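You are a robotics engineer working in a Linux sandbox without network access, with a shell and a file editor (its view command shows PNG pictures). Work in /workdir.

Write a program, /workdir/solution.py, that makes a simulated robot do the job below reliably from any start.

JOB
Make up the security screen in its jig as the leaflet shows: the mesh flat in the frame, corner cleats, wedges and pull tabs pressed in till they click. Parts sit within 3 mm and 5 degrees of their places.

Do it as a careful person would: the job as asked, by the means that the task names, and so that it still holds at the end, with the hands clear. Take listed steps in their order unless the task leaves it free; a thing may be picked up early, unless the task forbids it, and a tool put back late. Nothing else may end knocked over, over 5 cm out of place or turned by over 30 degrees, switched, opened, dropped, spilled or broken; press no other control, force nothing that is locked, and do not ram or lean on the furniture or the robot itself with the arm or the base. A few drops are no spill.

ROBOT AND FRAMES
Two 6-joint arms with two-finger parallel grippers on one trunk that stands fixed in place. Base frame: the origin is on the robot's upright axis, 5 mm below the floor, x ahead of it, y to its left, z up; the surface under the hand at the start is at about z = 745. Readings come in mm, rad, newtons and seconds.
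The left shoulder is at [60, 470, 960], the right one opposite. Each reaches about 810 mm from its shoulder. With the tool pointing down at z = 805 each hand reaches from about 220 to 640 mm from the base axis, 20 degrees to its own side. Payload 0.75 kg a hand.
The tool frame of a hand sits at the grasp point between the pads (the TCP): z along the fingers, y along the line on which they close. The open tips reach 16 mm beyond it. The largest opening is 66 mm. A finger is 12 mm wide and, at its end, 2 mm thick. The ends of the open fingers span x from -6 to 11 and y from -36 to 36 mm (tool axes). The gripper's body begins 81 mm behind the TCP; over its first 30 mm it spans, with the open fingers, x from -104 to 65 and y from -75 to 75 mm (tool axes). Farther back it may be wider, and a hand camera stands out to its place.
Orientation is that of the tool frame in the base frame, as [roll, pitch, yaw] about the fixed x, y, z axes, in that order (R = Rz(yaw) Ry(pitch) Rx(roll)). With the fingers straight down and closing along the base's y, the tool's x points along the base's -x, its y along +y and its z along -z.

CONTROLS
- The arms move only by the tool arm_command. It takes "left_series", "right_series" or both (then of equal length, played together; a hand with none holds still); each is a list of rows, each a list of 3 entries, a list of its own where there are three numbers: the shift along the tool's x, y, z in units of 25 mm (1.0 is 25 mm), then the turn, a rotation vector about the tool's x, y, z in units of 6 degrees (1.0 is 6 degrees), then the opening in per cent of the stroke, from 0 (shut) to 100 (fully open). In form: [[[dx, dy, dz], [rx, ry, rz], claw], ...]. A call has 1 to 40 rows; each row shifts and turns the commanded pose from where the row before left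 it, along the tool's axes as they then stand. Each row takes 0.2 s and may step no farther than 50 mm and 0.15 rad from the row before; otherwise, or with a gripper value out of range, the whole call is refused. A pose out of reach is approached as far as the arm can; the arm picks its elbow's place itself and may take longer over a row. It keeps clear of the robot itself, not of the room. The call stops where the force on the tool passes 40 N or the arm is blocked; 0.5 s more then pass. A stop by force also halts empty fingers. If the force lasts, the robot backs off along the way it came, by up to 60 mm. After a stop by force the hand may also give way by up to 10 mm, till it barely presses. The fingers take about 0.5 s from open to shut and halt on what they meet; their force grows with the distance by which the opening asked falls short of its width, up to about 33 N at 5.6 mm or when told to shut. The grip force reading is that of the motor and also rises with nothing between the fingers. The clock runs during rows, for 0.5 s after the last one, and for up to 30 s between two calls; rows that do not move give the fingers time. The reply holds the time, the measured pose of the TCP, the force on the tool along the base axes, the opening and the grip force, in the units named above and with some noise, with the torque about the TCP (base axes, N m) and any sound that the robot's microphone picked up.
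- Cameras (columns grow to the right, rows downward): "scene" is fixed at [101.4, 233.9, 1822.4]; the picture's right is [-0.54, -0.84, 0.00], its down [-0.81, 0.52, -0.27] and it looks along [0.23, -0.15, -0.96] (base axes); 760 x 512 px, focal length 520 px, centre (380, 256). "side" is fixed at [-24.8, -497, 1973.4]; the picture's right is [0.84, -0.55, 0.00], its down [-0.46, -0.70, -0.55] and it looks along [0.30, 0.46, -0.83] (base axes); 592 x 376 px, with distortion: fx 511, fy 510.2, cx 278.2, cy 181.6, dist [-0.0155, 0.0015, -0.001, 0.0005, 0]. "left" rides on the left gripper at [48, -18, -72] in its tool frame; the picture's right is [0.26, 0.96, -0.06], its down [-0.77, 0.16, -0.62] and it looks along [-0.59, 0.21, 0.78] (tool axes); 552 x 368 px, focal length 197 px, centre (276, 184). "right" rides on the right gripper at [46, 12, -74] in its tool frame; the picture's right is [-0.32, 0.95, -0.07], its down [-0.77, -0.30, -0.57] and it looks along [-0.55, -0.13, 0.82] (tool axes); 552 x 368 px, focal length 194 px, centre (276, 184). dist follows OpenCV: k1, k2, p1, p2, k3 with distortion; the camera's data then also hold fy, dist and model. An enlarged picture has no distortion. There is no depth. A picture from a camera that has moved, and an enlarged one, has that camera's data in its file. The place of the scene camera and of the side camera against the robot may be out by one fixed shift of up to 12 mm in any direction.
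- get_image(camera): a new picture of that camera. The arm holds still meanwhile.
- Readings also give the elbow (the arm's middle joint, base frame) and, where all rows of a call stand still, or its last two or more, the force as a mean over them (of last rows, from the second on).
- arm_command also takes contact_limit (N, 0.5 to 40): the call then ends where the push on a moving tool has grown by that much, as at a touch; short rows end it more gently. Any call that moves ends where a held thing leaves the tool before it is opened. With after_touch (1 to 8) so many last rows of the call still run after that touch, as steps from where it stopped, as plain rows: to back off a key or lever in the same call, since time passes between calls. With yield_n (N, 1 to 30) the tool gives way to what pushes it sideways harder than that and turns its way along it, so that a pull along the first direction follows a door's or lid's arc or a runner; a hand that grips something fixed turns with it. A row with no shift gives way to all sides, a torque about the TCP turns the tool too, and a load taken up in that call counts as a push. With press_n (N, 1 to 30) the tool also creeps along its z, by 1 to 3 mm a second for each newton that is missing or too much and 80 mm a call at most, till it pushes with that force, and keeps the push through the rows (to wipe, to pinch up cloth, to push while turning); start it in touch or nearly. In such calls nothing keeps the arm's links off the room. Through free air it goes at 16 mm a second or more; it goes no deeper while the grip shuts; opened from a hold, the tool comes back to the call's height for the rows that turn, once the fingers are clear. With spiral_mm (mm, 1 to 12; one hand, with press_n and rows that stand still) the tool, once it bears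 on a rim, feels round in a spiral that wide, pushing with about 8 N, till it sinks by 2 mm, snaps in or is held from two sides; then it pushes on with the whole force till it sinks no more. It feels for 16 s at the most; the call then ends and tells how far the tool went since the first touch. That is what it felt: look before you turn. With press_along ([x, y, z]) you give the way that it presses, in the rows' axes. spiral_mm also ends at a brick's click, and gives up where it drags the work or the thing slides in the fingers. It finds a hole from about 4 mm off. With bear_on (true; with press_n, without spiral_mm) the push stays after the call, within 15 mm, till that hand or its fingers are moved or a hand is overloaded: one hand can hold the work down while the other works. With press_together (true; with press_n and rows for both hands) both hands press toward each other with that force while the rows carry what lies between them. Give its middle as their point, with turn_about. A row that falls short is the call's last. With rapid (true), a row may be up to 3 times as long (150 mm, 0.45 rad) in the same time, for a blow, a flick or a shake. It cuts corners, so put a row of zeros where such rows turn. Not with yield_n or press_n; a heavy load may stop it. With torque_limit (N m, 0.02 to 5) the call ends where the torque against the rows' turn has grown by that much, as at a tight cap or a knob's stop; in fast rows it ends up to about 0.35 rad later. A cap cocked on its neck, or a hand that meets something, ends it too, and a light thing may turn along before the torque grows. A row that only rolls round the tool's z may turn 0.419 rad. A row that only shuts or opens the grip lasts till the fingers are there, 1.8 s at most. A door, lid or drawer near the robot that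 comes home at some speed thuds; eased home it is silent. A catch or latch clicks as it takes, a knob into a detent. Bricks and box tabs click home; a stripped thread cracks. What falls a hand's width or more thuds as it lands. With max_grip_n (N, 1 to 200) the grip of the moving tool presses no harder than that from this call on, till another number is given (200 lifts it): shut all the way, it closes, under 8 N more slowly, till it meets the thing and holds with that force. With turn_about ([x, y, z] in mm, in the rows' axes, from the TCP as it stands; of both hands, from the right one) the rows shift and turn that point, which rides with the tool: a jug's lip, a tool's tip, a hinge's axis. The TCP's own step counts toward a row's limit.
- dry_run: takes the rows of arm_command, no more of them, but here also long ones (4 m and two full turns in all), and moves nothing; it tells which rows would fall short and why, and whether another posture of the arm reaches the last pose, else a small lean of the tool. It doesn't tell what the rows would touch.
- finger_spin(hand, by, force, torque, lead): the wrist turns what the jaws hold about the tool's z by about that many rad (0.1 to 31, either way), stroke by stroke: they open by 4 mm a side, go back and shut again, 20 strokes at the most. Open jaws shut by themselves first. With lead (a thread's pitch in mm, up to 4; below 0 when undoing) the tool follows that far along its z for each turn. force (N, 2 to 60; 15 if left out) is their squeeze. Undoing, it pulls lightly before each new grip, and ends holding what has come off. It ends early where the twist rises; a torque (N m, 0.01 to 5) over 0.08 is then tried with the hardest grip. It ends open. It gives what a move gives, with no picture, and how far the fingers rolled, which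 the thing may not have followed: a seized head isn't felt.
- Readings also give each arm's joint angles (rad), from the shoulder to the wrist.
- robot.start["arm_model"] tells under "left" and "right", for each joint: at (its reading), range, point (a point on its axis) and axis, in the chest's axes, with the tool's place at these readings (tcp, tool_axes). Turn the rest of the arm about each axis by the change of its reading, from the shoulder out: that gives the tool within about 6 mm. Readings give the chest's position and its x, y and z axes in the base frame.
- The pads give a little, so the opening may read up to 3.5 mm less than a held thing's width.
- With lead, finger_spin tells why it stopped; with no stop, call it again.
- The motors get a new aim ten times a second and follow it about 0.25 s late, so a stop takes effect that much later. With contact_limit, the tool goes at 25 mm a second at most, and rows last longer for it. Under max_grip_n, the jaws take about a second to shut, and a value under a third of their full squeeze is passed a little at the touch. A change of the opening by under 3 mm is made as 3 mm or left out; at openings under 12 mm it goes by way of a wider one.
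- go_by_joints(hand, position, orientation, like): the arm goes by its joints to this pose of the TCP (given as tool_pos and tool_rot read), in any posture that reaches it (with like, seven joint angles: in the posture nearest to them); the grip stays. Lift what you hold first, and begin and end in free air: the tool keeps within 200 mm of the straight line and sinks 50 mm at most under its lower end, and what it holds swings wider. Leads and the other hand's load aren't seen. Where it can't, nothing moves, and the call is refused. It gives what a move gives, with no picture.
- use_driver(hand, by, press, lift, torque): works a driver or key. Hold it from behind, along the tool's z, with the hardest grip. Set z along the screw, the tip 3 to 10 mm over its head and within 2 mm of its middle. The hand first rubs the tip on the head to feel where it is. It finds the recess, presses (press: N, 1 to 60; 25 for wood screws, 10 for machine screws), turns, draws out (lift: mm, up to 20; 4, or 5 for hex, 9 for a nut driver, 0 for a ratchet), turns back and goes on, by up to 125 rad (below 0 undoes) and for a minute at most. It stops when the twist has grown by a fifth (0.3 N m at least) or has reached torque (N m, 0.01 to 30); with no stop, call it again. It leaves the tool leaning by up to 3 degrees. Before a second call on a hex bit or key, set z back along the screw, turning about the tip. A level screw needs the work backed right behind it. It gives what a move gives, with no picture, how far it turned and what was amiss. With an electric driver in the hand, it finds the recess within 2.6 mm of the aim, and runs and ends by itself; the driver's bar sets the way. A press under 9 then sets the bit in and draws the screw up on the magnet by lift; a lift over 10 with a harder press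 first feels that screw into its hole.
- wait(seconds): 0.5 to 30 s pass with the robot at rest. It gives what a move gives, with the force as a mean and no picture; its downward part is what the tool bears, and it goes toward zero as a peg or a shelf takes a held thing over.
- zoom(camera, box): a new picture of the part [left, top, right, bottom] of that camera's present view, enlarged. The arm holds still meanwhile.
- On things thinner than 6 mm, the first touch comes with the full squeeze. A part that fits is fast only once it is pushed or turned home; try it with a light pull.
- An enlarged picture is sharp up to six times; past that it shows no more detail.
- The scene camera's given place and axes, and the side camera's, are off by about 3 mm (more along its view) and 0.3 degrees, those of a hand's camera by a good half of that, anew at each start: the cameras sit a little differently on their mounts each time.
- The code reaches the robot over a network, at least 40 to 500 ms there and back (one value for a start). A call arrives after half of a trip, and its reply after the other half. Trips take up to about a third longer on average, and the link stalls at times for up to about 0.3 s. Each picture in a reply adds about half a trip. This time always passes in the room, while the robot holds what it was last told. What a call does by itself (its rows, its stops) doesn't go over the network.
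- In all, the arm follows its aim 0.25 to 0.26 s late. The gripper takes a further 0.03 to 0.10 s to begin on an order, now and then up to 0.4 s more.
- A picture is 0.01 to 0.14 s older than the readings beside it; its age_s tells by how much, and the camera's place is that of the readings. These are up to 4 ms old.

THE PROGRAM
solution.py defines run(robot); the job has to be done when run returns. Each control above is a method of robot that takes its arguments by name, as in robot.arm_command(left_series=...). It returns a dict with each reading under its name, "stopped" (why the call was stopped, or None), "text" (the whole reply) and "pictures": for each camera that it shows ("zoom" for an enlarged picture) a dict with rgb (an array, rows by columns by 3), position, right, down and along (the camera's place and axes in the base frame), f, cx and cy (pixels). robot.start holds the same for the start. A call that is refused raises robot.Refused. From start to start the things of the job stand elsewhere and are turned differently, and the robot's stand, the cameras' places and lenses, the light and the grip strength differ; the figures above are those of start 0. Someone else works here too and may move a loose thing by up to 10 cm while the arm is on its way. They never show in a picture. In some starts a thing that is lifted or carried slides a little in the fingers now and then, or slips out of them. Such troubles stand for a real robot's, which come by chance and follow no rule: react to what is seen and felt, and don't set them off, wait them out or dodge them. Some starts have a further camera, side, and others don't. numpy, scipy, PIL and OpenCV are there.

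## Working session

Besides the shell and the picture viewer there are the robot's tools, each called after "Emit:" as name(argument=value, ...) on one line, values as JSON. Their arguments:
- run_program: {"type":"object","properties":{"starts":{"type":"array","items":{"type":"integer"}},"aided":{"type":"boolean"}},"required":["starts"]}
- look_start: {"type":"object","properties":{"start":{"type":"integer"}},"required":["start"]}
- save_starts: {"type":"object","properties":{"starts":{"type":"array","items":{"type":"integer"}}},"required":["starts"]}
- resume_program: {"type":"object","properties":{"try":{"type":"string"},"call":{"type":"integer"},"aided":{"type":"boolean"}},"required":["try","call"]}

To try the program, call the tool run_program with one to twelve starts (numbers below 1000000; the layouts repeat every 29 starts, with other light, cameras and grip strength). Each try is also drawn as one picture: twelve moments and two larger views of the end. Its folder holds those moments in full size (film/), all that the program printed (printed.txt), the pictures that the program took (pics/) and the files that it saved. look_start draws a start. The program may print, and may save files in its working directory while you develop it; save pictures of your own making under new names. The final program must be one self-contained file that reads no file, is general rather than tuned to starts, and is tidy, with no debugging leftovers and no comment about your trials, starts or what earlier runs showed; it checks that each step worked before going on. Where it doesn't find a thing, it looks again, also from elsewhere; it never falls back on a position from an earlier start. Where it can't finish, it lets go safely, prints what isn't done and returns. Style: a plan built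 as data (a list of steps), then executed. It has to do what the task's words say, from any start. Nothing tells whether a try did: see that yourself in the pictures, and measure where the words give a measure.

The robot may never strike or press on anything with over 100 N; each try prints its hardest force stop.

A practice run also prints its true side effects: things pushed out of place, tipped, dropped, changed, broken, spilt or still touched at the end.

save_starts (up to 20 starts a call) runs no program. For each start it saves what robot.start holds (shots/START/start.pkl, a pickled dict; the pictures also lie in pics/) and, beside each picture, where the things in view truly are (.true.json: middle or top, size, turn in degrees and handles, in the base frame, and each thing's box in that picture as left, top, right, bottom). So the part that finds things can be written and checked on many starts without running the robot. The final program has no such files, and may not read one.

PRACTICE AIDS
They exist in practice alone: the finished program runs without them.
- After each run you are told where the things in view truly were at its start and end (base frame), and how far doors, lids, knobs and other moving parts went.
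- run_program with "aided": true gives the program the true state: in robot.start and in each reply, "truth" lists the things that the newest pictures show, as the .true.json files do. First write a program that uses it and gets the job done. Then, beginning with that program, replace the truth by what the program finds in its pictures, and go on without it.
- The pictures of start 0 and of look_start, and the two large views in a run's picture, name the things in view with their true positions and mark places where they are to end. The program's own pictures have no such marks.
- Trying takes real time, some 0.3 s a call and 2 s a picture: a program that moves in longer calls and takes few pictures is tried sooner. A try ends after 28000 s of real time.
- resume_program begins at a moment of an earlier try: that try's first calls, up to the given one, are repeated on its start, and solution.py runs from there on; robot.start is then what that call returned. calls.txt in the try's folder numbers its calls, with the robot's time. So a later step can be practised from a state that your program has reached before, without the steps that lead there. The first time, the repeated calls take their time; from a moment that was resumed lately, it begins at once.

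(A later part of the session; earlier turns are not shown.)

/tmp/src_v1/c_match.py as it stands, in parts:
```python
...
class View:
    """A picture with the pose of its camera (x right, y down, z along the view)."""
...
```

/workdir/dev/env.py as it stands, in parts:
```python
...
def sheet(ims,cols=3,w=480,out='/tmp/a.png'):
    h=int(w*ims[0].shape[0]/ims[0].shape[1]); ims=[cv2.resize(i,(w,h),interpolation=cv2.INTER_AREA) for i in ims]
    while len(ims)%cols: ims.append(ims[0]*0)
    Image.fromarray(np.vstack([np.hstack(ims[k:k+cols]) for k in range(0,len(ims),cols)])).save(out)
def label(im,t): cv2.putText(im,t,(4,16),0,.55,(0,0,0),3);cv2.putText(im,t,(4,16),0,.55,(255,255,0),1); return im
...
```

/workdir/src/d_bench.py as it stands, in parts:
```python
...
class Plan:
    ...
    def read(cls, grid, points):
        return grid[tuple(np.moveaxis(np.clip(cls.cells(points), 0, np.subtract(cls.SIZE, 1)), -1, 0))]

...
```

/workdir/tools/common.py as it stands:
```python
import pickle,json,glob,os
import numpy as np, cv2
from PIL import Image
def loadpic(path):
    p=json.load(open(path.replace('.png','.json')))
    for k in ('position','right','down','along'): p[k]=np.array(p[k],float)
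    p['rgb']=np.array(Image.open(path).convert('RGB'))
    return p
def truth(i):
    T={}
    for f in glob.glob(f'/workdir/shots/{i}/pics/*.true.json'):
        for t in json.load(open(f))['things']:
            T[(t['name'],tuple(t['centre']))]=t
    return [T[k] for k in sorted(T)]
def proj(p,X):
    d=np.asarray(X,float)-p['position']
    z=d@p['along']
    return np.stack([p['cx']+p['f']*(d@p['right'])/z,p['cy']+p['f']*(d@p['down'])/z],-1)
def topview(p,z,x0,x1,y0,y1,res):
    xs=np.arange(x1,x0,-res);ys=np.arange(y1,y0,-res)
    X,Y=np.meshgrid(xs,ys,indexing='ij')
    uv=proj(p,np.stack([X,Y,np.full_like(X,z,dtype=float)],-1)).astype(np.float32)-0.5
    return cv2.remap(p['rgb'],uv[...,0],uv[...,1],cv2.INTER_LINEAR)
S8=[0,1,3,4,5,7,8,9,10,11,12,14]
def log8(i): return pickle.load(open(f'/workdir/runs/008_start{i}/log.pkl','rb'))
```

```bash
cd /workdir && cat >> dev/env.py <<'EOF'
def loadlog(r): return pickle.load(open('/workdir/runs/%s/log.pkl'%r,'rb'))
def logpic(L,n):
    c=[l for l in L if l[0]=='call' and l[1]==n][0]; p=dict(list(c[4]['pictures'].values())[0]); p['rgb']=cv2.imdecode(p['rgb'],1); return p
def picnums(L,a,b): return [l[1] for l in L if l[0]=='call' and a<=l[1]<=b and l[2] in('get_image','zoom') and isinstance(l[4],dict)]
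def bright(p,g=.7): return np.ascontiguousarray((255*(p['rgb']/255.)**g).astype('u1'))
EOF
cat > tools/pics.py <<'EOF'
exec(open('/workdir/dev/env.py').read())
L=loadlog(sys.argv[1]); N=[n for a in sys.argv[2].split(',') for n in picnums(L,int(a.split('-')[0]),int(a.split('-')[-1]))]
cols=int(sys.argv[3]) if len(sys.argv)>3 else 3
sheet([label(bright(logpic(L,n)),str(n)) for n in N],cols,min(552,1500//cols))
EOF
python3 tools/pics.py 016_start3 355-381
```

```text
(no output)
```

View /tmp/a.png

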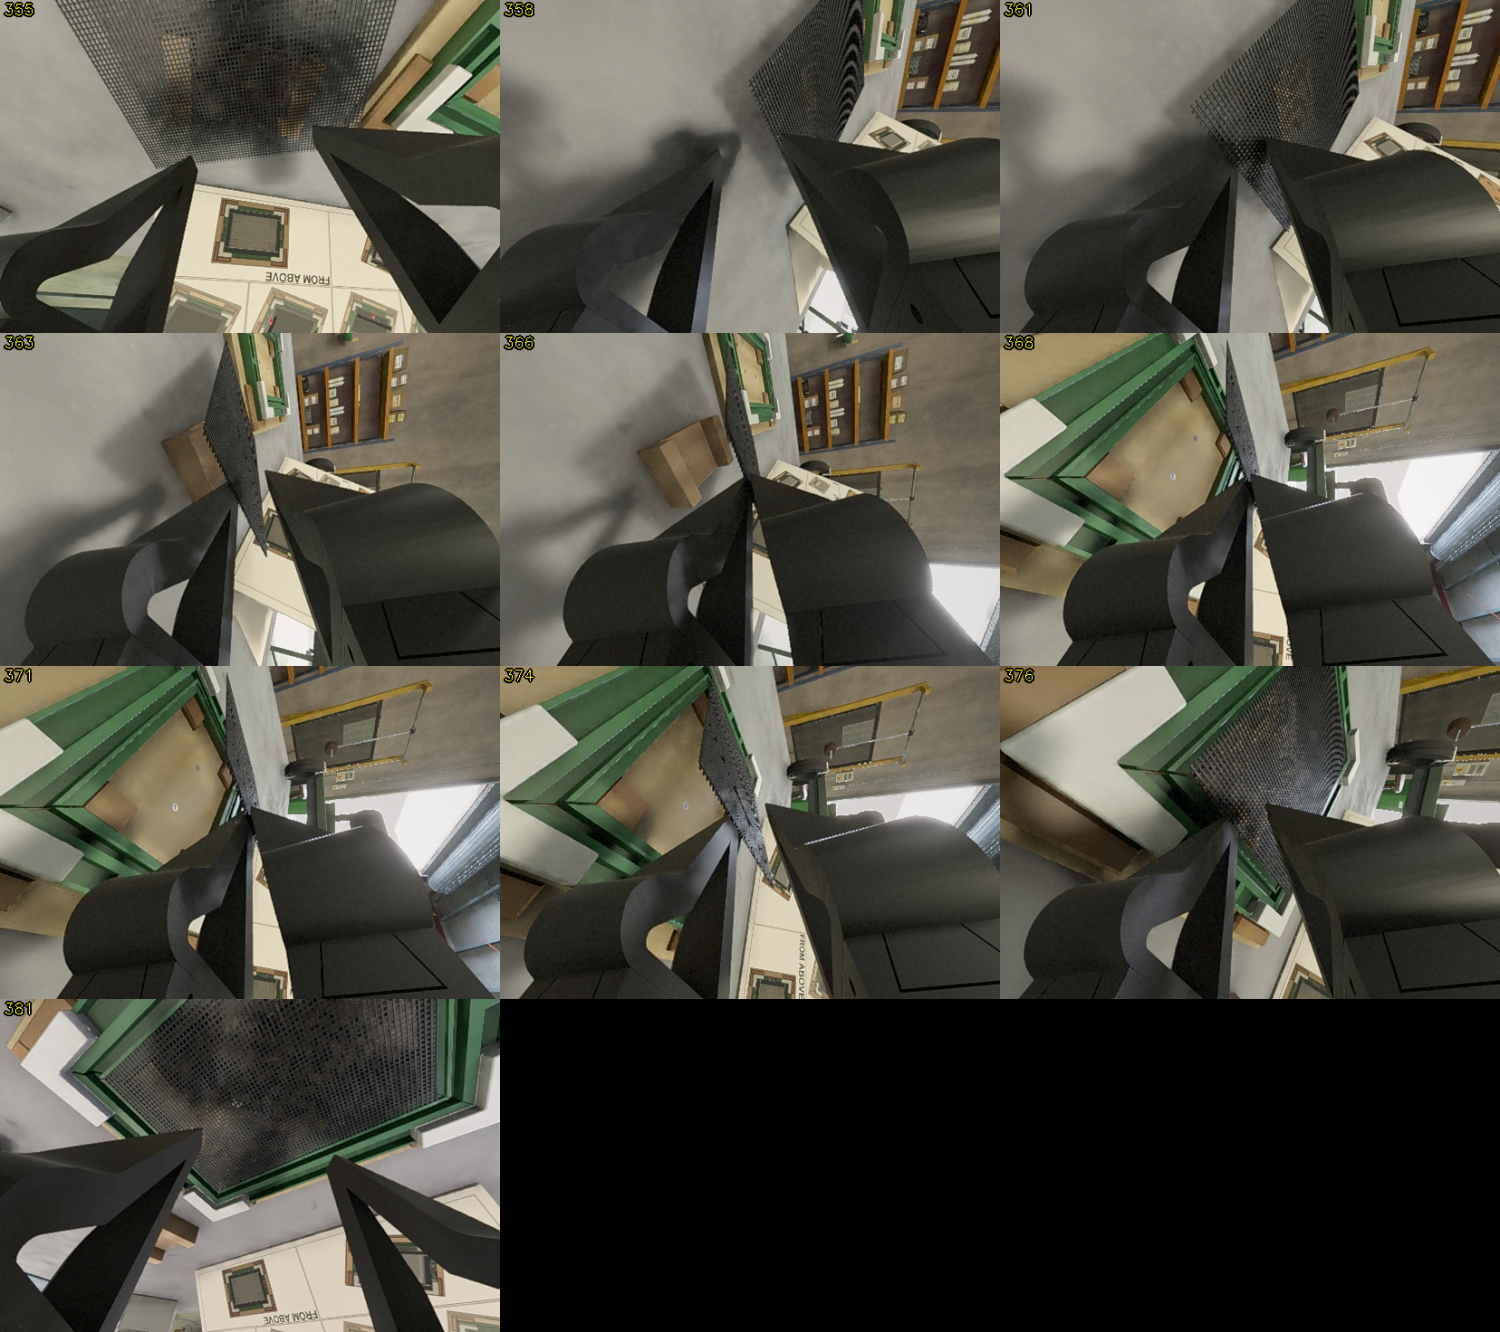

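```bash
cd /workdir && python3 tools/show.py 016_start3 715 900 nm | grep -v "look.learn\|learn_fingers" | cut -c1-200 | head -110
```

```text
715    refind.learn 0.59/72 [ 2.2  1.9  0.3  0.5 -0.3 -0.1]
715    inspect [-0.3 -0.6 16.7 -0.4  5.2  0. ]
715 STEP 9 far long wedge
718    find.examine 0.38/95 [ 1.  -5.6  0.   0.   0.   3.8]
718    find.examine 0.34/91 [-1.5  8.2 -0.   0.2  0.1  3.8]
718    find.examine 0.42/96 [-2.5  6.  -0.   0.1  0.   3.8]
718    find.examine 0.36/126 [ 2.1 -6.2  0.   0.1  0.1  3.8]
718    find.examine 0.29/85 [-3.7  7.  -0.   0.1  0.1  3.8]
718    find.examine 0.28/104 [ 4.9 -7.8  0.   0.   0.   3.8]
719    find.examine 0.53/97 [ 2.6 -0.3  0.  -0.  -0.  -0.1]
719    find.examine 0.52/106 [ 2.6 -0.   0.   0.   0.2 -0.1]
719    find.examine 0.57/97 [ 6.4  4.2  0.  -0.  -0.  -0. ]
719    find.examine 0.43/111 [ 3.1  0.9  0.   0.   0.1 -0. ]
719    find.examine 0.44/100 [ 4.  -0.7  0.  -0.  -0.2 -0.1]
719    find.examine 0.38/110 [ 4.4  4.5  0.   0.   0.  -0.1]
720    find.examine 0.80/159 [ 2.5 -0.  -0.   0.   0.3 -5.5]
722    refind.learn 0.85/129 [ 2.  -0.9 -3.1 -0.6 -2.9 -0.1]
724    refind.learn 0.90/149 [-0.2  0.5 -0.4 -0.7 -2.1 -0. ]
729    pick.watch_load 0.92/137 [ 0.2  0.2 -0.2  0.3 -0.   0. ]
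729    pick.watch_load 0.91/165 [ 0.9  0.9 -1.9  1.5  4.8  0.1]
729    pick w 14.2 in hand [ 1.6 -0.4 -2.6  2.9  0.1  0.1]
732    bring.watch_load 0.76/99 [ 0.4 -0.4  0.1  0.6 -1.9 -0.8]
732    bring.watch_load 0.74/95 [-0.1  1.4 -0.4  3.5 -5.  -1.3]
737    bring.watch_load 0.48/64 [-0.3 -0.  -0.   0.   1.   0.4]
737    bring.watch_load 0.57/52 [-0.3 -0.1 -1.1 -0.8  1.6  0.7]
741    bring.watch_load 0.45/59 [-0.  -0.  -0.1  0.   0.1 -0.1]
741    bring.watch_load 0.48/62 [-0.2 -1.4 -2.6  0.4  3.2 -0.1]
745    bring.watch_load 0.51/69 [-0.1 -0.  -0.   0.   0.6  0.2]
745    bring.watch_load 0.74/49 [ 0.1  0.2 -1.6 -1.8  1.7  0.6]
747    bring.watch_load 0.47/63 [-0.  -0.  -0.1 -0.  -0.  -0.2]
747    bring.watch_load 0.63/42 [-0.5 -0.9 -2.3 -0.4  2.   0.5]
750    lower [-0.6  0.1  0.9 -0.1 -0.2 -0.1]
752    press 6.0 False
753    seat.watch_load 0.66/52 [ 0.1 -1.5  0.8 -2.4  0.3  0.4]
753    seat.watch_load 0.68/39 [-0.3 -0.9 -1.7  0.8 -3.8 -0.2]
756    bring.watch_load 0.58/79 [-0.2  1.8 -1.   2.8  0.1 -0.4]
756    bring.watch_load 0.61/82 [-0.6  0.7 -4.5  2.   0.2 -0.4]
761    bring.watch_load 0.56/77 [ 0.1 -0.1 -0.   0.1 -1.  -0.6]
761    bring.watch_load 0.69/69 [ 0.6  1.6  1.9 -1.5 -5.5  0.3]
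767    bring.watch_load 0.52/69 [-0.2 -0.1  0.1  0.3  1.3  0.7]
767    bring.watch_load 0.77/50 [0.2 0.1 0.4 0.5 2.4 0.9]
769    bring.watch_load 0.65/79 [ 0.2 -0.1 -0.1  0.  -0.9 -0.5]
769    bring.watch_load 0.73/69 [ 0.6  1.7  0.7 -2.9 -4.3  0.6]
771    bring.watch_load 0.57/77 [-0.1 -0.  -0.1 -0.   0.6  0.2]
771    bring.watch_load 0.60/52 [ 0.9 -0.3  0.9  1.4  2.2  0. ]
774    bring.watch_load 0.53/69 [ 0.3 -0.1 -0.   0.1 -1.  -0.7]
774    bring.watch_load 0.68/66 [ 1.3  1.   3.1  0.9 -3.2 -0.1]
776    bring.watch_load 0.58/79 [-0.3 -0.   0.   0.1  1.4  0.7]
776    bring.watch_load 0.79/50 [ 0.7 -0.   0.9  1.1  3.   0.5]
776   ! seat the long wedge does not come to rest above its place
779    bring.watch_load 0.89/161 [ 0.1 -0.2  0.6  0.8 -0.5  0.2]
779    bring.watch_load 0.93/144 [1.5 1.5 4.7 1.6 3.5 0.1]
782    bring.watch_load 0.85/154 [ 0.  -0.   0.2  0.2 -0.1 -0. ]
782    bring.watch_load 0.89/136 [ 1.3  1.2  3.6  1.4  3.9 -0.2]
784    bring.watch_load 0.85/153 [ 0.  -0.   0.1  0.1 -0.1 -0. ]
784    bring.watch_load 0.88/136 [ 1.2  1.2  3.5  1.3  3.9 -0.2]
785    lower [-0.6 -1.  -0.8 -0.2 -0.3  0.1]
792    find.examine 0.93/62 [-2.9 -6.7  0.  -0.   0.   1.6]
792    find.examine 0.82/58 [-1.7 -9.   0.  -0.  -0.   1.6]
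792    find.examine 0.86/62 [ -0.6 -10.5   0.   -0.    0.    1.6]
792    find.examine 0.66/66 [ 2.6 -3.4  0.  -0.   0.   1.6]
792    find.examine 0.73/59 [-1.6 -9.2  0.   0.   0.   1.6]
792    find.examine 0.69/66 [-1.3 -9.8  0.  -0.  -0.   1.6]
794    refind.learn 0.79/137 [ 0.2  2.1  1.2  0.5 -1.7  0. ]
796    refind.learn 0.77/156 [ 0.1  0.9 -0.4 -0.8 -3.2 -0.2]
801    pick.watch_load 0.85/121 [-0.7 -0.1  0.5  0.1 -5.1  0. ]
801    pick.watch_load 0.95/132 [ 0.9  0.1 -1.9  0.   9.3  0.1]
801    pick w 14.4 in hand [ 0.8  0.1 -1.8 -9.4 -0.2  0.2]
803    bring.watch_load 0.59/51 [-0.1  0.  -0.1 -0.6  3.3 -0.4]
803    bring.watch_load 0.74/69 [-1.2  0.4 -7.   3.   5.8 -0.5]
808    bring.watch_load 0.49/44 [ 0.  -0.  -0.   0.  -0.1  0. ]
808    bring.watch_load 0.71/48 [ 1.8  1.2  6.7 -7.7 -2.6  2.8]
813    bring.watch_load 0.73/65 [-0.  -0.  -0.1  0.   0.1 -0. ]
813    bring.watch_load 0.74/66 [-0.2 -0.  -0.8 -0.6  0.4  0.2]
815    lower [ 0.5 -0.7  0.7  0.  -0.2 -0. ]
817    press 6.0 False
818    seat.watch_load 0.86/49 [-0.1  0.   0.   0.6 -0.9  0.4]
818    seat.watch_load 0.71/57 [-1.   0.1  2.  -4.3 -7.7  2.4]
824    press 30.0 False
827    refind.learn 0.74/54 [-0.   0.3 -0.7  1.2 -0.9 -0. ]
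827    seat left cost 0.1 at [0.  0.  9.4] z [-10.   0.] off [ 2.3  1.3 -3.4 -1.7 -2.5 -0.1] click False
829    refind.learn 0.83/57 [1.5 1.3 2.  1.5 0.5 0.1]
831    refind.learn 0.77/58 [-0.2  0.2  1.2 -0.5  0.6 -0. ]
836    pick.watch_load 0.80/69 [-0.5  0.1 -0.9  0.8  7.4  0.3]
836    pick.watch_load 0.84/74 [-1.7  0.3 -3.7 -0.2 -2.2 -0.3]
836    pick w 14.2 in hand [ 0.5  1.  -1.   7.2 -0.5 -0.3]
838    bring.watch_load 0.82/29 [ 0.2 -0.   0.2 -0.6  0.  -0. ]
838    bring.watch_load 0.83/29 [ 0.3 -0.   0.6 -0.7  0.3 -0.1]
841    bring.watch_load 0.85/28 [ 0.  -0.   0.1 -0.2 -0.1  0.1]
841    bring.watch_load 0.86/29 [ 0.1  0.   0.4 -1.   0.1  0.1]
844    bring.watch_load 0.79/26 [ 0.1 -0.   0.2 -0.3 -0.1  0.2]
844    bring.watch_load 0.88/30 [ 0.1  0.   1.  -1.6  0.4  0.2]
847    lower [-0.2 -1.6  2.  -0.6  0.4 -0. ]
849    press 6.0 False
850    seat.watch_load 0.87/29 [-0.1  0.   0.   0.2 -0.3  0.4]
850    seat.watch_load 0.88/30 [-0.8  0.  -0.6  0.4 -1.  -0.3]
856    press 30.0 False
859    refind.learn 0.81/61 [ 0.9  0.6  0.2  1.3 -0.   0.2]
859    seat left cost 0.1 at [0.  0.  9.4] z [-10.   0.] off [ 0.9 -0.9 -1.  -0.7 -1.6  0.1] click False
865    touch 1.1
866 arm_command None ['heard: snap']
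867    press 30.0 True
868 STEP 10 near long wedge
871    refind.learn 0.91/168 [-0.8  0.2  2.  -0.7 -1.6  0.4]
874    refind.learn 0.94/187 [-0.2 -0.9  1.1 -0.5 -0.8 -0. ]
878    pick.watch_load 0.96/176 [-0.6  0.1  0.1  0.   0.4 -0. ]
878    pick.watch_load 0.95/183 [-0.6 -0.1 -0.3  0.1 -1.3  0.1]
878    pick w 14.2 in hand [-0.5  0.6  0.2 -0.2  0.3 -0. ]
880    bring.watch_load 0.84/96 [-0.   0.1  0.2  0.  -0.2 -0.1]
880    bring.watch_load 0.83/93 [ 0.1  0.3  0.8  0.3 -1.2 -0.2]
```

```bash
cd /workdir && python3 tools/show.py 016_start3 880 985 nm | grep -v "learn_fingers\|bring.watch" | cut -c1-160 | head -70; python3 tools/show.py 016_start3 192 200 c; python3 tools/show.py 016_start3 364 365 c;  python3 - <<'EOF'
exec(open('/workdir/dev/env.py').read())
L=loadlog('016_start3')
for l in L:
    if l[0]=='call' and l[1] in (332,334,335,336,337,338,339,340): print(l[1],l[2],l[4].get('left_joint angles'),len(l[3].get('left_series',[])))
EOF
```

```text
880    look.learn 0.62/87 [-0.1  0.3  0.4 -0.2 -0.1  0. ]
884    look.learn 0.63/79 [-0.3  0.3  0.1 -0.1  0.   0. ]
887    lower [-2.1  0.6  3.1  0.4  0.6 -0. ]
889    press 6.0 False
890    look.learn 0.59/78 [ 0.3  0.4 -0.5 -0.   0.  -0. ]
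890    seat.watch_load 0.60/55 [-0.6  0.   0.5 -1.3 -0.  -0.5]
890    seat.watch_load 0.58/54 [-0.4  1.2  0.4 -1.9  0.8 -0.6]
892 arm_command None ['heard: snap']
893    press 30.0 True
895    seat right cost 0.3 at [ 0.   0.  10.2] z [-20.   0.] off [-2.2  0.3  2.7  0.6 -0.7 -0.4] click True
895 STEP 11 right short wedge
899    refind.learn 0.63/76 [ 1.3 -0.1  0.  -1.   0.6 -0. ]
902    refind.learn 0.77/110 [-0.3  0.   0.3 -0.1  0.4 -0.1]
907    pick.watch_load 0.88/113 [ 0.8  0.1  0.4 -0.9  0.8 -0.2]
907    pick.watch_load 0.91/113 [ 0.9  0.1  0.7 -0.7  1.1 -0.3]
907    pick w 14.2 in hand [-0.7 -0.2  0.9  1.1 -0.5 -0. ]
909    look.learn 0.65/95 [ 0.5  0.1 -0.1  0.   0.1 -0. ]
914    look.learn 0.62/90 [-0.  -0.  -0.1 -0.   0.1 -0.1]
917    lower [-1.   0.7  2.1  0.1 -0.1 -0.2]
919    press 6.0 False
920    look.learn 0.58/78 [-0.3  0.2 -0.  -0.   0.1  0.1]
920    seat.watch_load 0.78/32 [ 0.  -0.1  0.2  0.3 -0.2  0.1]
920    seat.watch_load 0.71/37 [ 1.1 -0.9  2.3  2.1 -1.6 -0.8]
923 arm_command None ['heard: snap']
924    press 30.0 True
926    seat right cost 0.0 at [0.  0.  8.5] z [0. 0.] off [-0.9  0.2  1.2  0.3 -0.1 -0.1] click True
926 STEP 12 left short wedge
929    refind.learn 0.08/11 [-0.5  2.9 -0.  -0.4 -0.2 -0.2]
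929   ! pick the short wedge is not where it was
929   ! relay the short wedge is not where it was
934    find.examine 0.89/63 [-4.  -5.7  0.  -0.  -0.   8.4]
934    find.examine 0.78/61 [-2.8 -8.1  0.  -0.   0.   8.4]
934    find.examine 0.84/66 [-1.7 -9.5  0.  -0.  -0.   8.4]
934    find.examine 0.67/64 [-3.3 -5.7  0.  -0.   0.   8.5]
934    find.examine 0.70/64 [-2.6 -8.1  0.   0.   0.   8.4]
934    find.examine 0.63/70 [-2.3 -8.8  0.  -0.  -0.   8.4]
936    refind.learn 0.07/9 [-1.   4.7 -0.3 -0.2 -0.1 -0.1]
936   ! pick the short wedge is not where it was
936   ! relay the short wedge is not where it was
941    find.examine 0.92/64 [-2.6 -4.5  0.   0.   0.  -2.1]
941    find.examine 0.81/60 [-1.4 -6.8  0.   0.   0.  -2.1]
941    find.examine 0.86/66 [-0.3 -8.3  0.   0.   0.  -2.1]
941    find.examine 0.75/62 [-2.7 -4.9  0.  -0.   0.  -2.1]
941    find.examine 0.72/61 [-1.3 -6.9  0.   0.   0.  -2.1]
941    find.examine 0.68/68 [-0.9 -7.5  0.  -0.  -0.  -2.1]
943    refind.learn 0.09/12 [-3.   5.6 -0.5  0.1 -0.1 -0.1]
943   ! pick the short wedge is not where it was
943   ! relay the short wedge is not where it was
948    find.examine 0.91/64 [-4.5 -4.9  0.   0.   0.   1.3]
948    find.examine 0.80/62 [-3.4 -7.3  0.  -0.  -0.   1.3]
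948    find.examine 0.85/67 [-2.3 -8.8  0.  -0.   0.   1.3]
948    find.examine 0.70/61 [-4.6 -5.4  0.  -0.   0.   1.3]
948    find.examine 0.71/64 [-3.2 -7.4  0.   0.   0.   1.3]
948    find.examine 0.65/68 [-2.9 -8.   0.   0.   0.   1.3]
950    refind.learn 0.08/10 [-2.   5.4 -0.8  0.5  0.3 -0.3]
950   ! pick the short wedge is not where it was
950   ! relay the short wedge is not where it was
955    find.examine 0.92/62 [-0.3 -6.4  0.  -0.   0.   5. ]
955    find.examine 0.82/58 [ 0.8 -8.7  0.  -0.  -0.   5. ]
955    find.examine 0.86/63 [  1.9 -10.2   0.   -0.    0.    5. ]
955    find.examine 0.75/58 [-0.4 -6.8  0.  -0.   0.   5. ]
955    find.examine 0.74/58 [ 1.  -8.8  0.   0.   0.   5. ]
955    find.examine 0.69/66 [ 1.3 -9.5  0.  -0.  -0.   5. ]
957    refind.learn 0.07/9 [-3.5  8.2 -0.5 -0.1 -0.1 -0.3]
957   ! pick the short wedge is not where it was
957   ! relay the short wedge is not where it was
962    find.examine 0.91/64 [-4.8 -7.4  0.  -0.   0.   1.5]
962    find.examine 0.69/63 [ 1.8 -6.1  0.  -0.  -0.   1.5]
962    find.examine 0.86/66 [ -2.5 -11.2   0.   -0.    0.    1.5]
962    find.examine 0.62/66 [ 0.7 -4.1  0.  -0.   0.   1.5]
192 seat.new.press r 2 301.3 [493.1, -53.2, 795.4] F [2.2, 3.5, 12.8] w 12.8
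193 seat.new.press r 3 302.5 [493.0, -53.2, 795.6] F [-4.3, -5.0, 5.0] w 12.8
195 seat.new.press r 2 303.9 [493.1, -53.3, 795.4] F [0.5, 0.1, 11.9] w 12.8
196 seat.new.press r 2 304.9 [493.1, -53.4, 795.5] F [-1.3, -3.1, 14.6] w 12.8
197 seat.new.press r 2 305.8 [493.2, -53.4, 795.1] F [4.1, 3.3, 22.7] w 12.8
198 seat.new.press r 2 306.8 [492.7, -53.8, 793.9] F [5.1, 2.4, 24.1] w 12.8
199 seat.new.press r 2 307.8 [491.6, -54.0, 791.1] F [9.0, 7.5, 29.2] w 13.0
200 seat.new.press r 3 309.0 [492.0, -53.9, 791.6] F [-3.5, -3.3, 0.6] w 12.8
364 new.spread.grip r 2 561.0 [553.2, -260.4, 821.0] F [-2.4, -0.7, 1.1] w 1.0
365 glide.glide.follow r 4 562.4 [551.7, -261.6, 850.3] F [9.0, 0.9, -5.6] w 1.0
332 arm_command [0.878, 0.651, 0.0, 1.459, -0.155, 1.278, 2.442] 4
334 go_by_joints [0.883, 0.668, 0.0, 1.457, 2.985, -1.281, -0.689] 0
335 arm_command [0.827, 0.572, 0.0, 1.564, 3.061, -1.155, -2.328] 34
336 arm_command [0.827, 0.572, 0.0, 1.564, 3.061, -1.159, -2.328] 2
337 arm_command [0.824, 0.51, 0.0, 1.552, 3.06, -1.227, -2.339] 4
338 go_by_joints [0.827, 0.511, 0.0, 1.553, -0.079, 1.23, 0.799] 0
339 arm_command [-0.991, -0.469, 0.0, 2.08, 0.066, 1.492, -0.099] 21
340 get_image None 0
```

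```bash
cd /workdir && python3 - <<'EOF'
exec(open('/workdir/dev/env.py').read())
for r in sorted(glob.glob('runs/01[0-6]*/log.pkl')):
  try: L=pickle.load(open(r,'rb'))
  except Exception as e: continue
  t=0
  for l in L:
    if l[0]=='call' and isinstance(l[4],dict):
        if l[2]=='go_by_joints': print(r[5:16],l[1],np.array(l[3]['like']),np.array(l[4][l[3]['hand']+'_joint angles']),round(l[4]['time']-t,1),[x for x in l[4]['text'].split('\n') if not x.startswith(('left','right','chest','time','stops'))])
        t=l[4].get('time',t)
EOF
python3 tools/pics.py 016_start3 929,933-936
```

```text
011_start0/ 2 [ 0.99 -0.44  0.    2.08 -0.02  1.48  0.09] [-0.98 -0.45  0.    2.09  0.01  1.47 -0.09] 0.8 []
011_start0/ 4 [-1.   -0.43  0.    2.09  0.03  1.47 -0.1 ] [-0.98 -0.44  0.    2.09  0.    1.47 -0.09] 0.9 []
012_start0/ 2 [-0.25  0.67  0.    1.18  0.    1.29 -0.  ] [ 0.25  0.67  0.    1.19  0.    1.27 -0.  ] 0.8 []
012_start0/ 124 [-0.26  0.73  0.    1.28 -0.02  1.13 -0.02] [0.25 0.75 0.   1.28 0.   1.12 0.  ] 0.9 []
012_start0/ 127 [-0.27  0.75  0.    1.24 -0.01  1.16 -0.03] [ 0.26  0.77  0.    1.25 -0.    1.14  0.01] 0.9 []
012_start0/ 130 [-0.26  0.75  0.    1.25 -0.03  1.16 -0.02] [0.25 0.77 0.   1.25 0.01 1.14 0.01] 0.9 []
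012_start0/ 133 [-0.26  0.74  0.    1.25 -0.02  1.14 -0.02] [ 0.25  0.76  0.    1.27  0.01  1.12 -0.01] 0.9 []
012_start0/ 136 [-0.27  0.74  0.    1.27 -0.02  1.13 -0.03] [0.26 0.76 0.   1.27 0.01 1.12 0.  ] 0.9 []
012_start0/ 139 [-0.27  0.74  0.    1.25 -0.02  1.15 -0.03] [0.26 0.77 0.   1.25 0.01 1.14 0.01] 0.9 []
012_start0/ 142 [-0.27  0.75  0.    1.24 -0.01  1.15 -0.03] [0.26 0.77 0.   1.25 0.01 1.13 0.01] 0.9 []
012_start0/ 145 [-0.27  0.74  0.    1.27 -0.01  1.14 -0.03] [ 0.25  0.76  0.    1.28 -0.    1.12  0.01] 0.9 []
012_start0/ 148 [-0.27  0.74  0.    1.26 -0.01  1.14 -0.01] [ 0.26  0.76  0.    1.26 -0.01  1.13 -0.01] 0.9 []
012_start0/ 151 [-0.27  0.75  0.    1.25 -0.02  1.16 -0.03] [ 0.26  0.76  0.    1.26 -0.    1.14  0.01] 0.9 []
012_start0/ 154 [-0.27  0.75  0.    1.24 -0.02  1.17 -0.02] [0.25 0.76 0.   1.25 0.01 1.15 0.  ] 0.9 []
012_start0/ 157 [-0.27  0.75  0.    1.25 -0.03  1.17 -0.01] [ 0.25  0.77  0.    1.25  0.01  1.15 -0.01] 0.9 []
012_start1/ 2 [-0.25  0.93  0.    0.69 -0.01  1.02 -0.  ] [0.25 0.94 0.   0.7  0.   1.   0.  ] 1.1 []
012_start1/ 124 [-0.27  0.96  0.    0.84 -0.02  0.85 -0.02] [ 0.25  0.98  0.    0.85  0.01  0.83 -0.01] 1.1 []
012_start1/ 127 [-0.27  0.98  0.    0.8  -0.01  0.87 -0.03] [ 0.26  0.99  0.    0.81 -0.    0.85  0.  ] 1.1 []
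012_start1/ 130 [-0.27  0.98  0.    0.81 -0.02  0.87 -0.03] [0.25 1.   0.   0.81 0.01 0.86 0.01] 1.0 []
012_start1/ 133 [-0.27  0.97  0.    0.82 -0.02  0.85 -0.03] [ 0.25  0.99  0.    0.83  0.01  0.83 -0.  ] 1.0 []
012_start1/ 136 [-0.27  0.98  0.    0.81 -0.02  0.86 -0.03] [0.26 0.99 0.   0.84 0.01 0.83 0.01] 1.1 []
012_start1/ 139 [-0.27  0.99  0.    0.8  -0.02  0.88 -0.03] [0.26 1.   0.   0.8  0.01 0.87 0.  ] 1.1 []
012_start1/ 142 [-0.27  1.    0.    0.77 -0.01  0.88 -0.03] [ 0.26  1.    0.    0.79 -0.01  0.86  0.02] 1.0 []
012_start1/ 145 [-0.27  0.96  0.    0.84 -0.01  0.85 -0.04] [ 0.26  0.98  0.    0.85 -0.01  0.83  0.02] 1.0 []
012_start1/ 148 [-0.27  0.97  0.    0.81 -0.02  0.87 -0.  ] [ 0.25  0.99  0.    0.82  0.01  0.85 -0.02] 1.0 []
012_start1/ 151 [-0.27  0.98  0.    0.8  -0.01  0.89 -0.03] [0.26 1.   0.   0.81 0.   0.87 0.  ] 1.1 []
012_start1/ 154 [-0.27  0.98  0.    0.79 -0.03  0.9  -0.02] [ 0.25  0.99  0.    0.81  0.01  0.87 -0.01] 1.0 []
012_start1/ 157 [-0.26  0.97  0.    0.81 -0.04  0.88 -0.01] [ 0.25  1.    0.    0.81  0.02  0.87 -0.01] 1.1 []
012_start3/ 2 [-0.25  0.84  0.    0.87  0.37  1.14 -0.11] [ 0.25  0.84  0.    0.87 -0.38  1.13  0.11] 0.8 []
012_start3/ 124 [-0.26  0.88  0.    0.98  0.39  1.   -0.2 ] [ 0.25  0.91  0.    0.99 -0.41  0.99  0.18] 0.9 []
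012_start3/ 127 [-0.27  0.9   0.    0.95  0.4   1.03 -0.2 ] [ 0.26  0.92  0.    0.96 -0.41  1.    0.18] 0.8 []
012_start3/ 130 [-0.27  0.91  0.    0.94  0.38  1.03 -0.2 ] [ 0.25  0.93  0.    0.95 -0.4   1.01  0.18] 0.9 []
012_start3/ 133 [-0.26  0.9   0.    0.97  0.39  1.01 -0.21] [ 0.25  0.91  0.    0.98 -0.41  0.99  0.18] 0.8 []
012_start3/ 136 [-0.27  0.9   0.    0.97  0.39  1.02 -0.21] [ 0.26  0.91  0.    0.97 -0.41  1.    0.19] 0.8 []
012_start3/ 139 [-0.27  0.91  0.    0.94  0.39  1.03 -0.2 ] [ 0.25  0.93  0.    0.95 -0.4   1.02  0.17] 0.8 []
012_start3/ 142 [-0.27  0.91  0.    0.94  0.39  1.03 -0.21] [ 0.26  0.93  0.    0.95 -0.41  1.02  0.18] 0.8 []
012_start3/ 145 [-0.27  0.9   0.    0.97  0.4   1.01 -0.22] [ 0.26  0.91  0.    0.99 -0.42  0.99  0.2 ] 0.8 []
012_start3/ 148 [-0.27  0.89  0.    0.98  0.4   1.02 -0.19] [ 0.26  0.92  0.    0.98 -0.41  1.    0.17] 0.8 []
012_start3/ 151 [-0.27  0.9   0.    0.95  0.39  1.04 -0.2 ] [ 0.26  0.93  0.    0.95 -0.41  1.02  0.18] 0.7 []
012_start3/ 154 [-0.26  0.9   0.    0.96  0.38  1.03 -0.19] [ 0.25  0.92  0.    0.96 -0.39  1.01  0.17] 0.8 []
012_start3/ 157 [-0.27  0.9   0.    0.95  0.38  1.04 -0.18] [ 0.25  0.92  0.    0.96 -0.39  1.01  0.16] 0.8 []
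013_start0/ 2 [ 0.99 -0.44  0.    2.08 -0.02  1.48  0.09] [-0.98 -0.45  0.    2.09  0.01  1.47 -0.09] 0.8 []
013_start0/ 4 [-1.   -0.44  0.    2.09  0.03  1.47 -0.1 ] [-0.99 -0.44  0.    2.1   0.01  1.47 -0.09] 0.9 []
014_start1/ 2 [ 0.98 -0.44  0.    2.09 -0.02  1.48  0.08] [-0.98 -0.44  0.    2.09  0.01  1.48 -0.08] 1.0 []
014_start1/ 4 [-0.99 -0.42  0.    2.08  0.02  1.48 -0.09] [-0.98 -0.44  0.    2.09  0.    1.48 -0.08] 1.0 []
014_start1/ 138 [-0.6   0.4   0.    1.98  0.07  0.77  0.71] [ 0.6   0.41  0.    1.98 -0.07  0.77 -0.71] 1.7 []
016_start0/ 1 [-0.18  0.08  0.    1.41  0.    1.67 -0.18] [0.17 0.08 0.   1.41 0.   1.67 0.17] 0.9 []
016_start0/ 3 [0.98 0.61 0.   1.01 0.   1.54 0.97] [0.98 0.62 0.   1.01 0.   1.54 0.97] 0.9 []
016_start0/ 468 [-1.11 -0.31  0.    2.15  0.02  1.45 -0.13] [-1.09 -0.26  0.    2.2  -0.04  1.41 -0.1 ] 2.7 []
016_start0/ 476 [-1.1  -0.33  0.    2.15  0.04  1.45 -0.13] [-1.09 -0.27  0.    2.2  -0.02  1.41 -0.1 ] 2.6 []
016_start0/ 484 [-1.1  -0.33  0.    2.15  0.03  1.45 -0.13] [-1.09 -0.28  0.    2.21 -0.02  1.41 -0.11] 2.6 []
016_start3/ 1 [-0.52  0.05  0.    1.41  0.    1.7  -0.52] [0.52 0.05 0.   1.41 0.   1.7  0.52] 0.8 []
016_start3/ 3 [ 0.99  0.65  0.    0.94 -0.    1.58  0.98] [0.99 0.65 0.   0.94 0.   1.58 0.98] 0.8 []
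016_start3/ 218 [0.72 0.98 0.   0.78 0.13 1.26 2.27] [0.72 0.98 0.   0.79 0.13 1.25 2.26] 0.9 []
016_start3/ 334 [-0.88  0.65  0.    1.46  0.16  1.28 -2.45] [ 0.88  0.67  0.    1.46  2.98 -1.28 -0.69] 4.6 []
016_start3/ 338 [-0.82  0.51  0.    1.55  0.08  1.23 -0.8 ] [ 0.83  0.51  0.    1.55 -0.08  1.23  0.8 ] 4.3 []
016_start3/ 994 [ 0.93  0.09  0.    2.45 -0.46  1.19 -0.29] [-0.93  0.08  0.    2.45  0.46  1.19  0.29] 0.8 []
016_start9/ 1 [-0.44 -0.1   0.    1.96  0.    1.31 -0.44] [ 0.44 -0.1   0.    1.96 -0.    1.31  0.43] 0.9 []
016_start9/ 3 [0.98 0.63 0.   0.83 0.   1.7  0.97] [0.98 0.63 0.   0.83 0.   1.7  0.97] 1.0 []
016_start9/ 214 [ 1.21  0.49  0.    1.81 -1.    0.63 -1.42] [ 1.21  0.49  0.    1.81 -1.    0.63 -1.42] 1.0 []
016_start9/ 223 [ 1.17  0.45  0.    1.91 -1.14  0.55 -1.28] [ 1.18  0.45  0.    1.9  -1.15  0.56 -1.28] 1.0 []
016_start9/ 232 [ 1.18  0.45  0.    1.91 -1.15  0.55 -1.27] [ 1.18  0.45  0.    1.91 -1.14  0.55 -1.28] 1.0 []
016_start9/ 241 [ 1.18  0.45  0.    1.9  -1.13  0.55 -1.3 ] [ 1.18  0.45  0.    1.9  -1.13  0.55 -1.3 ] 1.0 []
```

View /tmp/a.png

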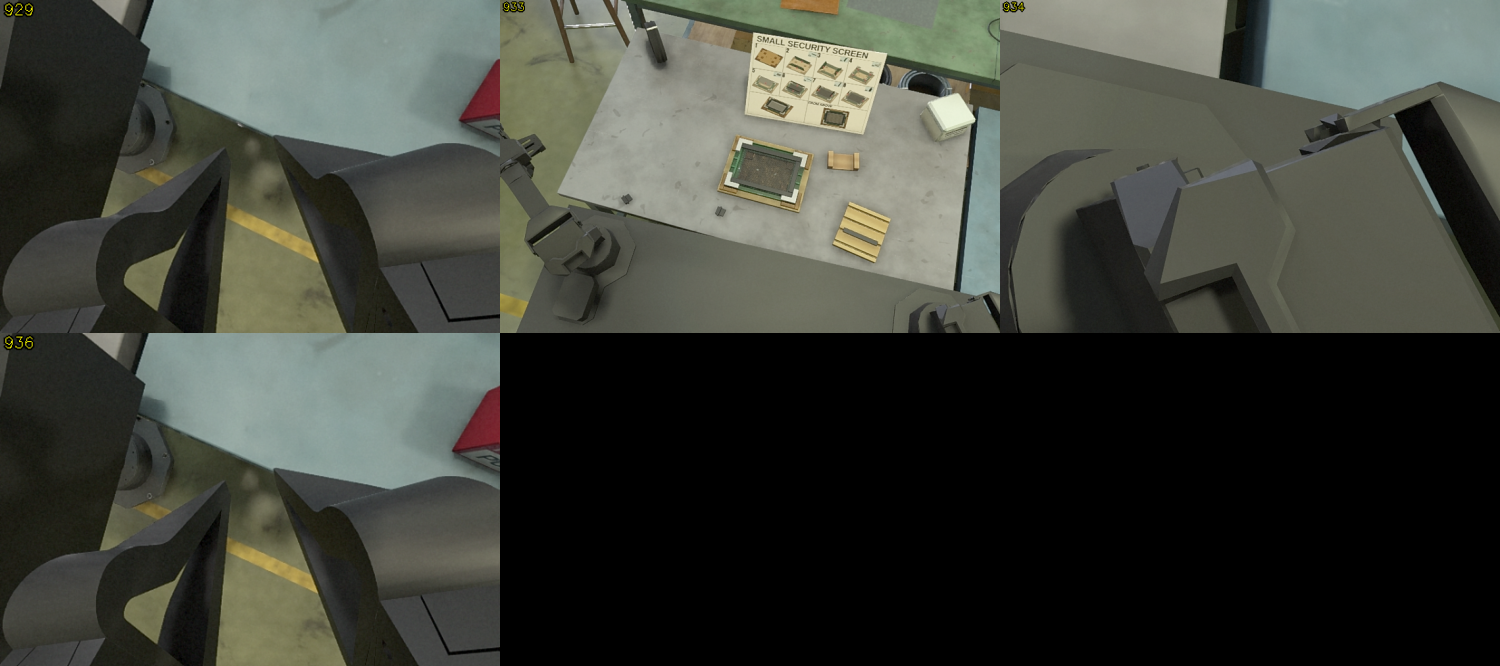

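```bash
cd /workdir && python3 - <<'EOF'
import json,glob,numpy as np,collections
R=collections.defaultdict(list)
for i in range(15):
    f=glob.glob('shots/%d/pics/*scene*.true.json'%i)
    T=json.load(open(f[0])); T=T if isinstance(T,list) else T.get('things',T)
    for t in T:
        p=t.get('middle') or t.get('top'); R[''.join(c for c in t['name'] if not c.isdigit())].append(p+[t.get('turn',t.get('turn_deg',0))])
for k,v in R.items(): v=np.array(v); print(k,len(v),v.min(0),v.max(0))
print(T[0])
EOF
cat dev/t_survey.py; ls dev dev/bench; python3 tools/pics.py 016_start3 696,705,715
```

```text
exec(open('/workdir/dev/env.py').read())
NAME={'board':'wedge board','mesh':'steel mesh sheet','long bar':'long frame bar','short bar':'short frame bar','long wedge':'long mesh wedge','short wedge':'short mesh wedge','cleat':'corner cleat','tab':'pull tab'}
for i in map(int,sys.argv[2:]):
    r=FakeScene(i); b=Bench(r); t0=time.time(); b.find_jig(); t1=time.time(); DEBUG.clear(); b.survey()
    s=[t['size'][0] for t in r.truth if 'long frame' in t['name']][0]/240
    print('start',i,'scale %.3f true %.3f'%(b.scale,s),'t %.1f %.1f'%(t1-t0,time.time()-t1),'n',len(b.things),'zooms',r.n,'leaf',b.fixtures['leaflet'].pose[:2,3] if 'leaflet' in b.fixtures else None)
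    if sys.argv[1]=='v':
        for d in DEBUG: print('  ',*[str(x).replace('np.float64','') for x in d])
    E=[]
    for th in b.things:
        t=min([t for t in r.truth if t['name']==NAME[th.kind.name]],key=lambda t:np.linalg.norm(th.middle-t['centre']))
        E.append((th,t,th.middle-t['centre']))
    m=np.median([e[2] for e in E],0)
    for th,t,e in E:
        tilt=np.degrees(np.arccos(th.pose[2,2])); dy=np.degrees(np.arctan2(th.pose[1,0],th.pose[0,0]))-t['yaw']-90*(th.kind.name=='cleat'); per=180 if th.kind.symmetric else 360; dy=(dy+per/2)%per-per/2
        if np.linalg.norm((e-m)[:2])>7 or abs((e-m)[2])>3.5 or abs(dy)>3 or abs(tilt-t['tilt'])>6: print('   BAD',th.kind.name,t['centre'],e-m,round(dy),round(tilt),t['tilt'],np.array(th.marks))
    print('   ',' '.join('%s:%d/%d'%(th.kind.name.split()[-1][:2],100*th.marks[0],100*th.marks[1]) for th in b.things))
    pickle.dump((b.scale,{k:v.pose for k,v in b.fixtures.items()},[(t.kind.name,t.pose) for t in b.things]),open('/tmp/bench%d.pkl'%i,'wb'))
dev:
bench
dbg.py
dims.py
dims_bar.py
dims_fing.py
dims_jig.py
dims_rest.py
env.py
lib0.py
old_shape.py
rec.py
t_cal.py
t_hand.py
t_plan.py
t_survey.py
truth0.pkl
truth1.pkl
truth10.pkl
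truth11.pkl
truth12.pkl
truth14.pkl
truth3.pkl
truth4.pkl
truth5.pkl
truth7.pkl
truth8.pkl
truth9.pkl
x1.py
x2.py
x3.py
x4.py

dev/bench:
bench0.pkl
bench1.pkl
bench10.pkl
bench11.pkl
bench12.pkl
bench14.pkl
bench3.pkl
bench4.pkl
bench5.pkl
bench7.pkl
bench8.pkl
bench9.pklTraceback (most recent call last):
  File "<stdin>", line 7, in <module>
TypeError: unsupported operand type(s) for +: 'NoneType' and 'list'
```

View /tmp/a.png

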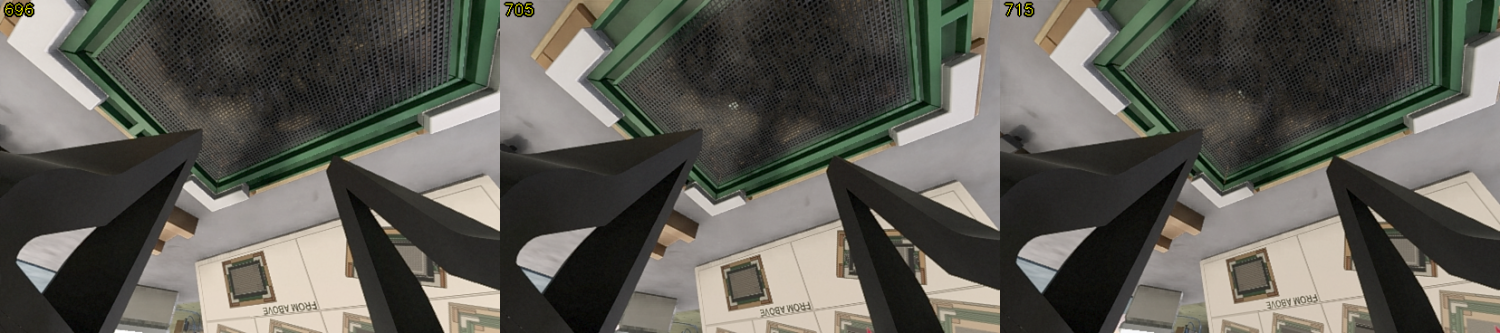

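```bash
cd /workdir && python3 - <<'EOF'
import pickle,glob,numpy as np,collections
np.set_printoptions(suppress=True,precision=0)
R=collections.defaultdict(list)
for f in glob.glob('dev/truth*.pkl'):
    for t in pickle.load(open(f,'rb')): R[t['name']].append(np.r_[t['centre'],t['yaw']])
for k,v in R.items(): v=np.array(v); print(k,len(v),v.min(0),v.max(0))
print(np.array(R['steel mesh sheet']))
EOF
cat > /tmp/m1.py <<'EOF'
exec(open('/workdir/dev/env.py').read())
L=loadlog('016_start3'); ims=[]
for n in (381,705,376):
    p=logpic(L,n); v=View(p); t=np.log(v.smooth+8); g=t[...,1]-(t[...,0]+t[...,2])/2
    ims.append(np.dstack([np.clip(128+g*300,0,255).astype('u1')]*3))
    g=cv2.morphologyEx(g,cv2.MORPH_OPEN,np.ones((3,3)))
    ims.append(np.dstack([np.clip(255*(g-.08)/.2,0,255).astype('u1')]*3))
sheet(ims,2,552)
EOF
python3 /tmp/m1.py
```

```text
corner cleat 48 [ 224. -275.  742. -179.] [595. 573. 757. 178.]
long frame bar 24 [ 356.  147.  742. -116.] [736. 473. 756. 105.]
long mesh wedge 24 [ 320. -454.  742. -104.] [ 657. -118.  765.   85.]
mesh rest 8 [ 527. -323.  748. -102.] [ 616. -177.  762.  -74.]
pull tab 24 [ 255. -169.  741. -162.] [502. 469. 756. 124.]
short frame bar 24 [ 299.  137.  742. -113.] [675. 507. 756. 106.]
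short mesh wedge 24 [ 267. -394.  742. -174.] [723. -40. 765. 176.]
steel mesh sheet 12 [ 508. -474.  761. -120.] [ 670. -178.  775.  116.]
pull handle box 5 [ 226. -933.  750.  -95.] [ 419. -853.  764.  -87.]
leaflet 10 [ 704. -155.  860. -108.] [838. 146. 884. -78.]
wedge board 12 [ 301. -445.  743. -104.] [ 458. -233.  757.  -66.]
[[ 532. -178.  775.  -65.]
 [ 579. -419.  772.  116.]
 [ 583. -217.  764.   78.]
 [ 508. -443.  763.   91.]
 [ 670. -276.  763.   71.]
 [ 614. -211.  764. -116.]
 [ 599. -322.  769.  -89.]
 [ 599. -198.  770. -120.]
 [ 596. -310.  764.  107.]
 [ 586. -474.  766.   70.]
 [ 523. -199.  772.  -80.]
 [ 558. -196.  761.  -78.]]
```

View /tmp/a.png

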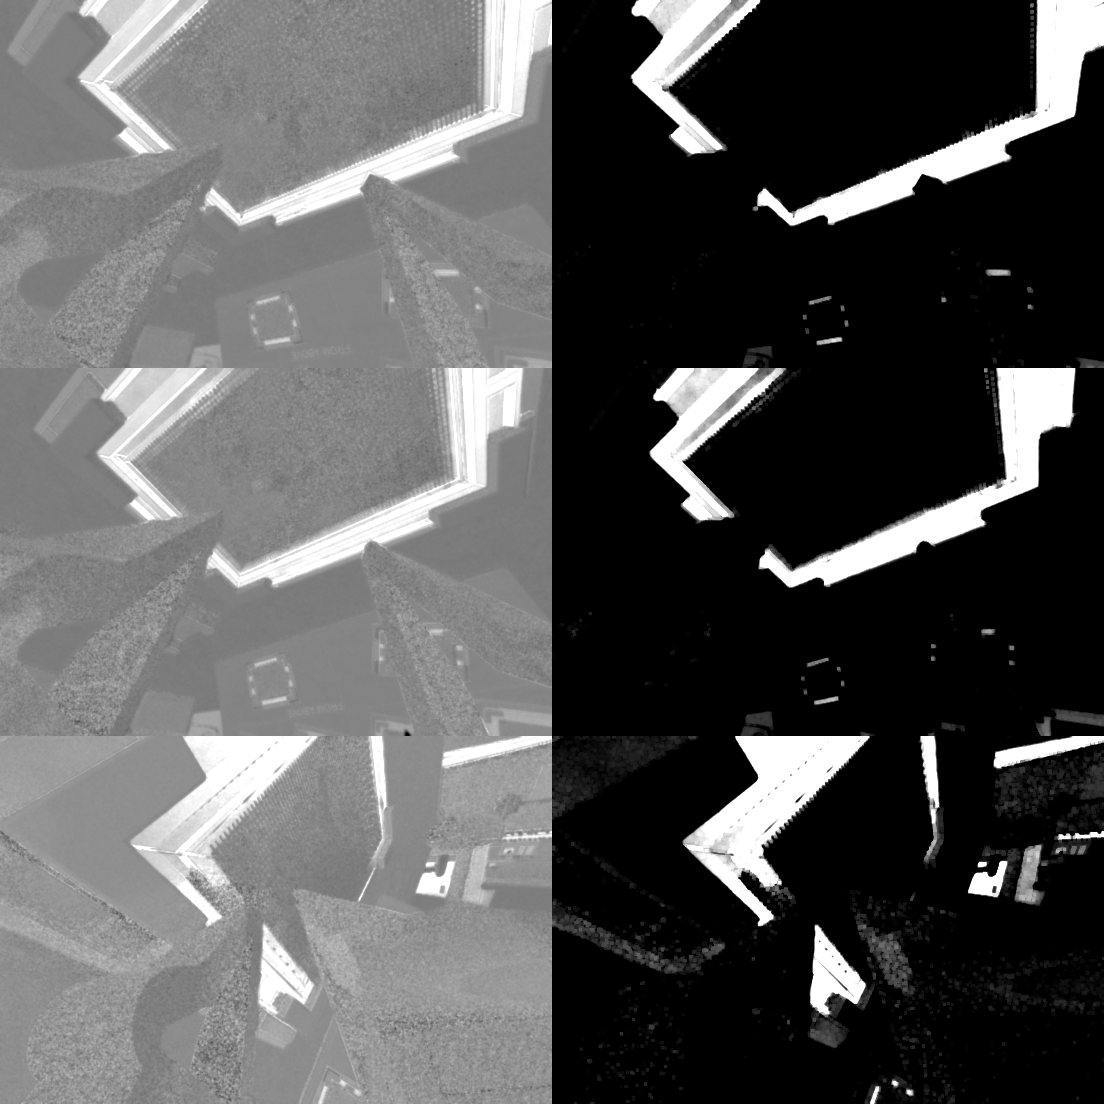

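```bash
cd /workdir && python3 tools/pics.py 016_start3 729,732,737,753,801,803,184,274,287
```

```text
(no output)
```

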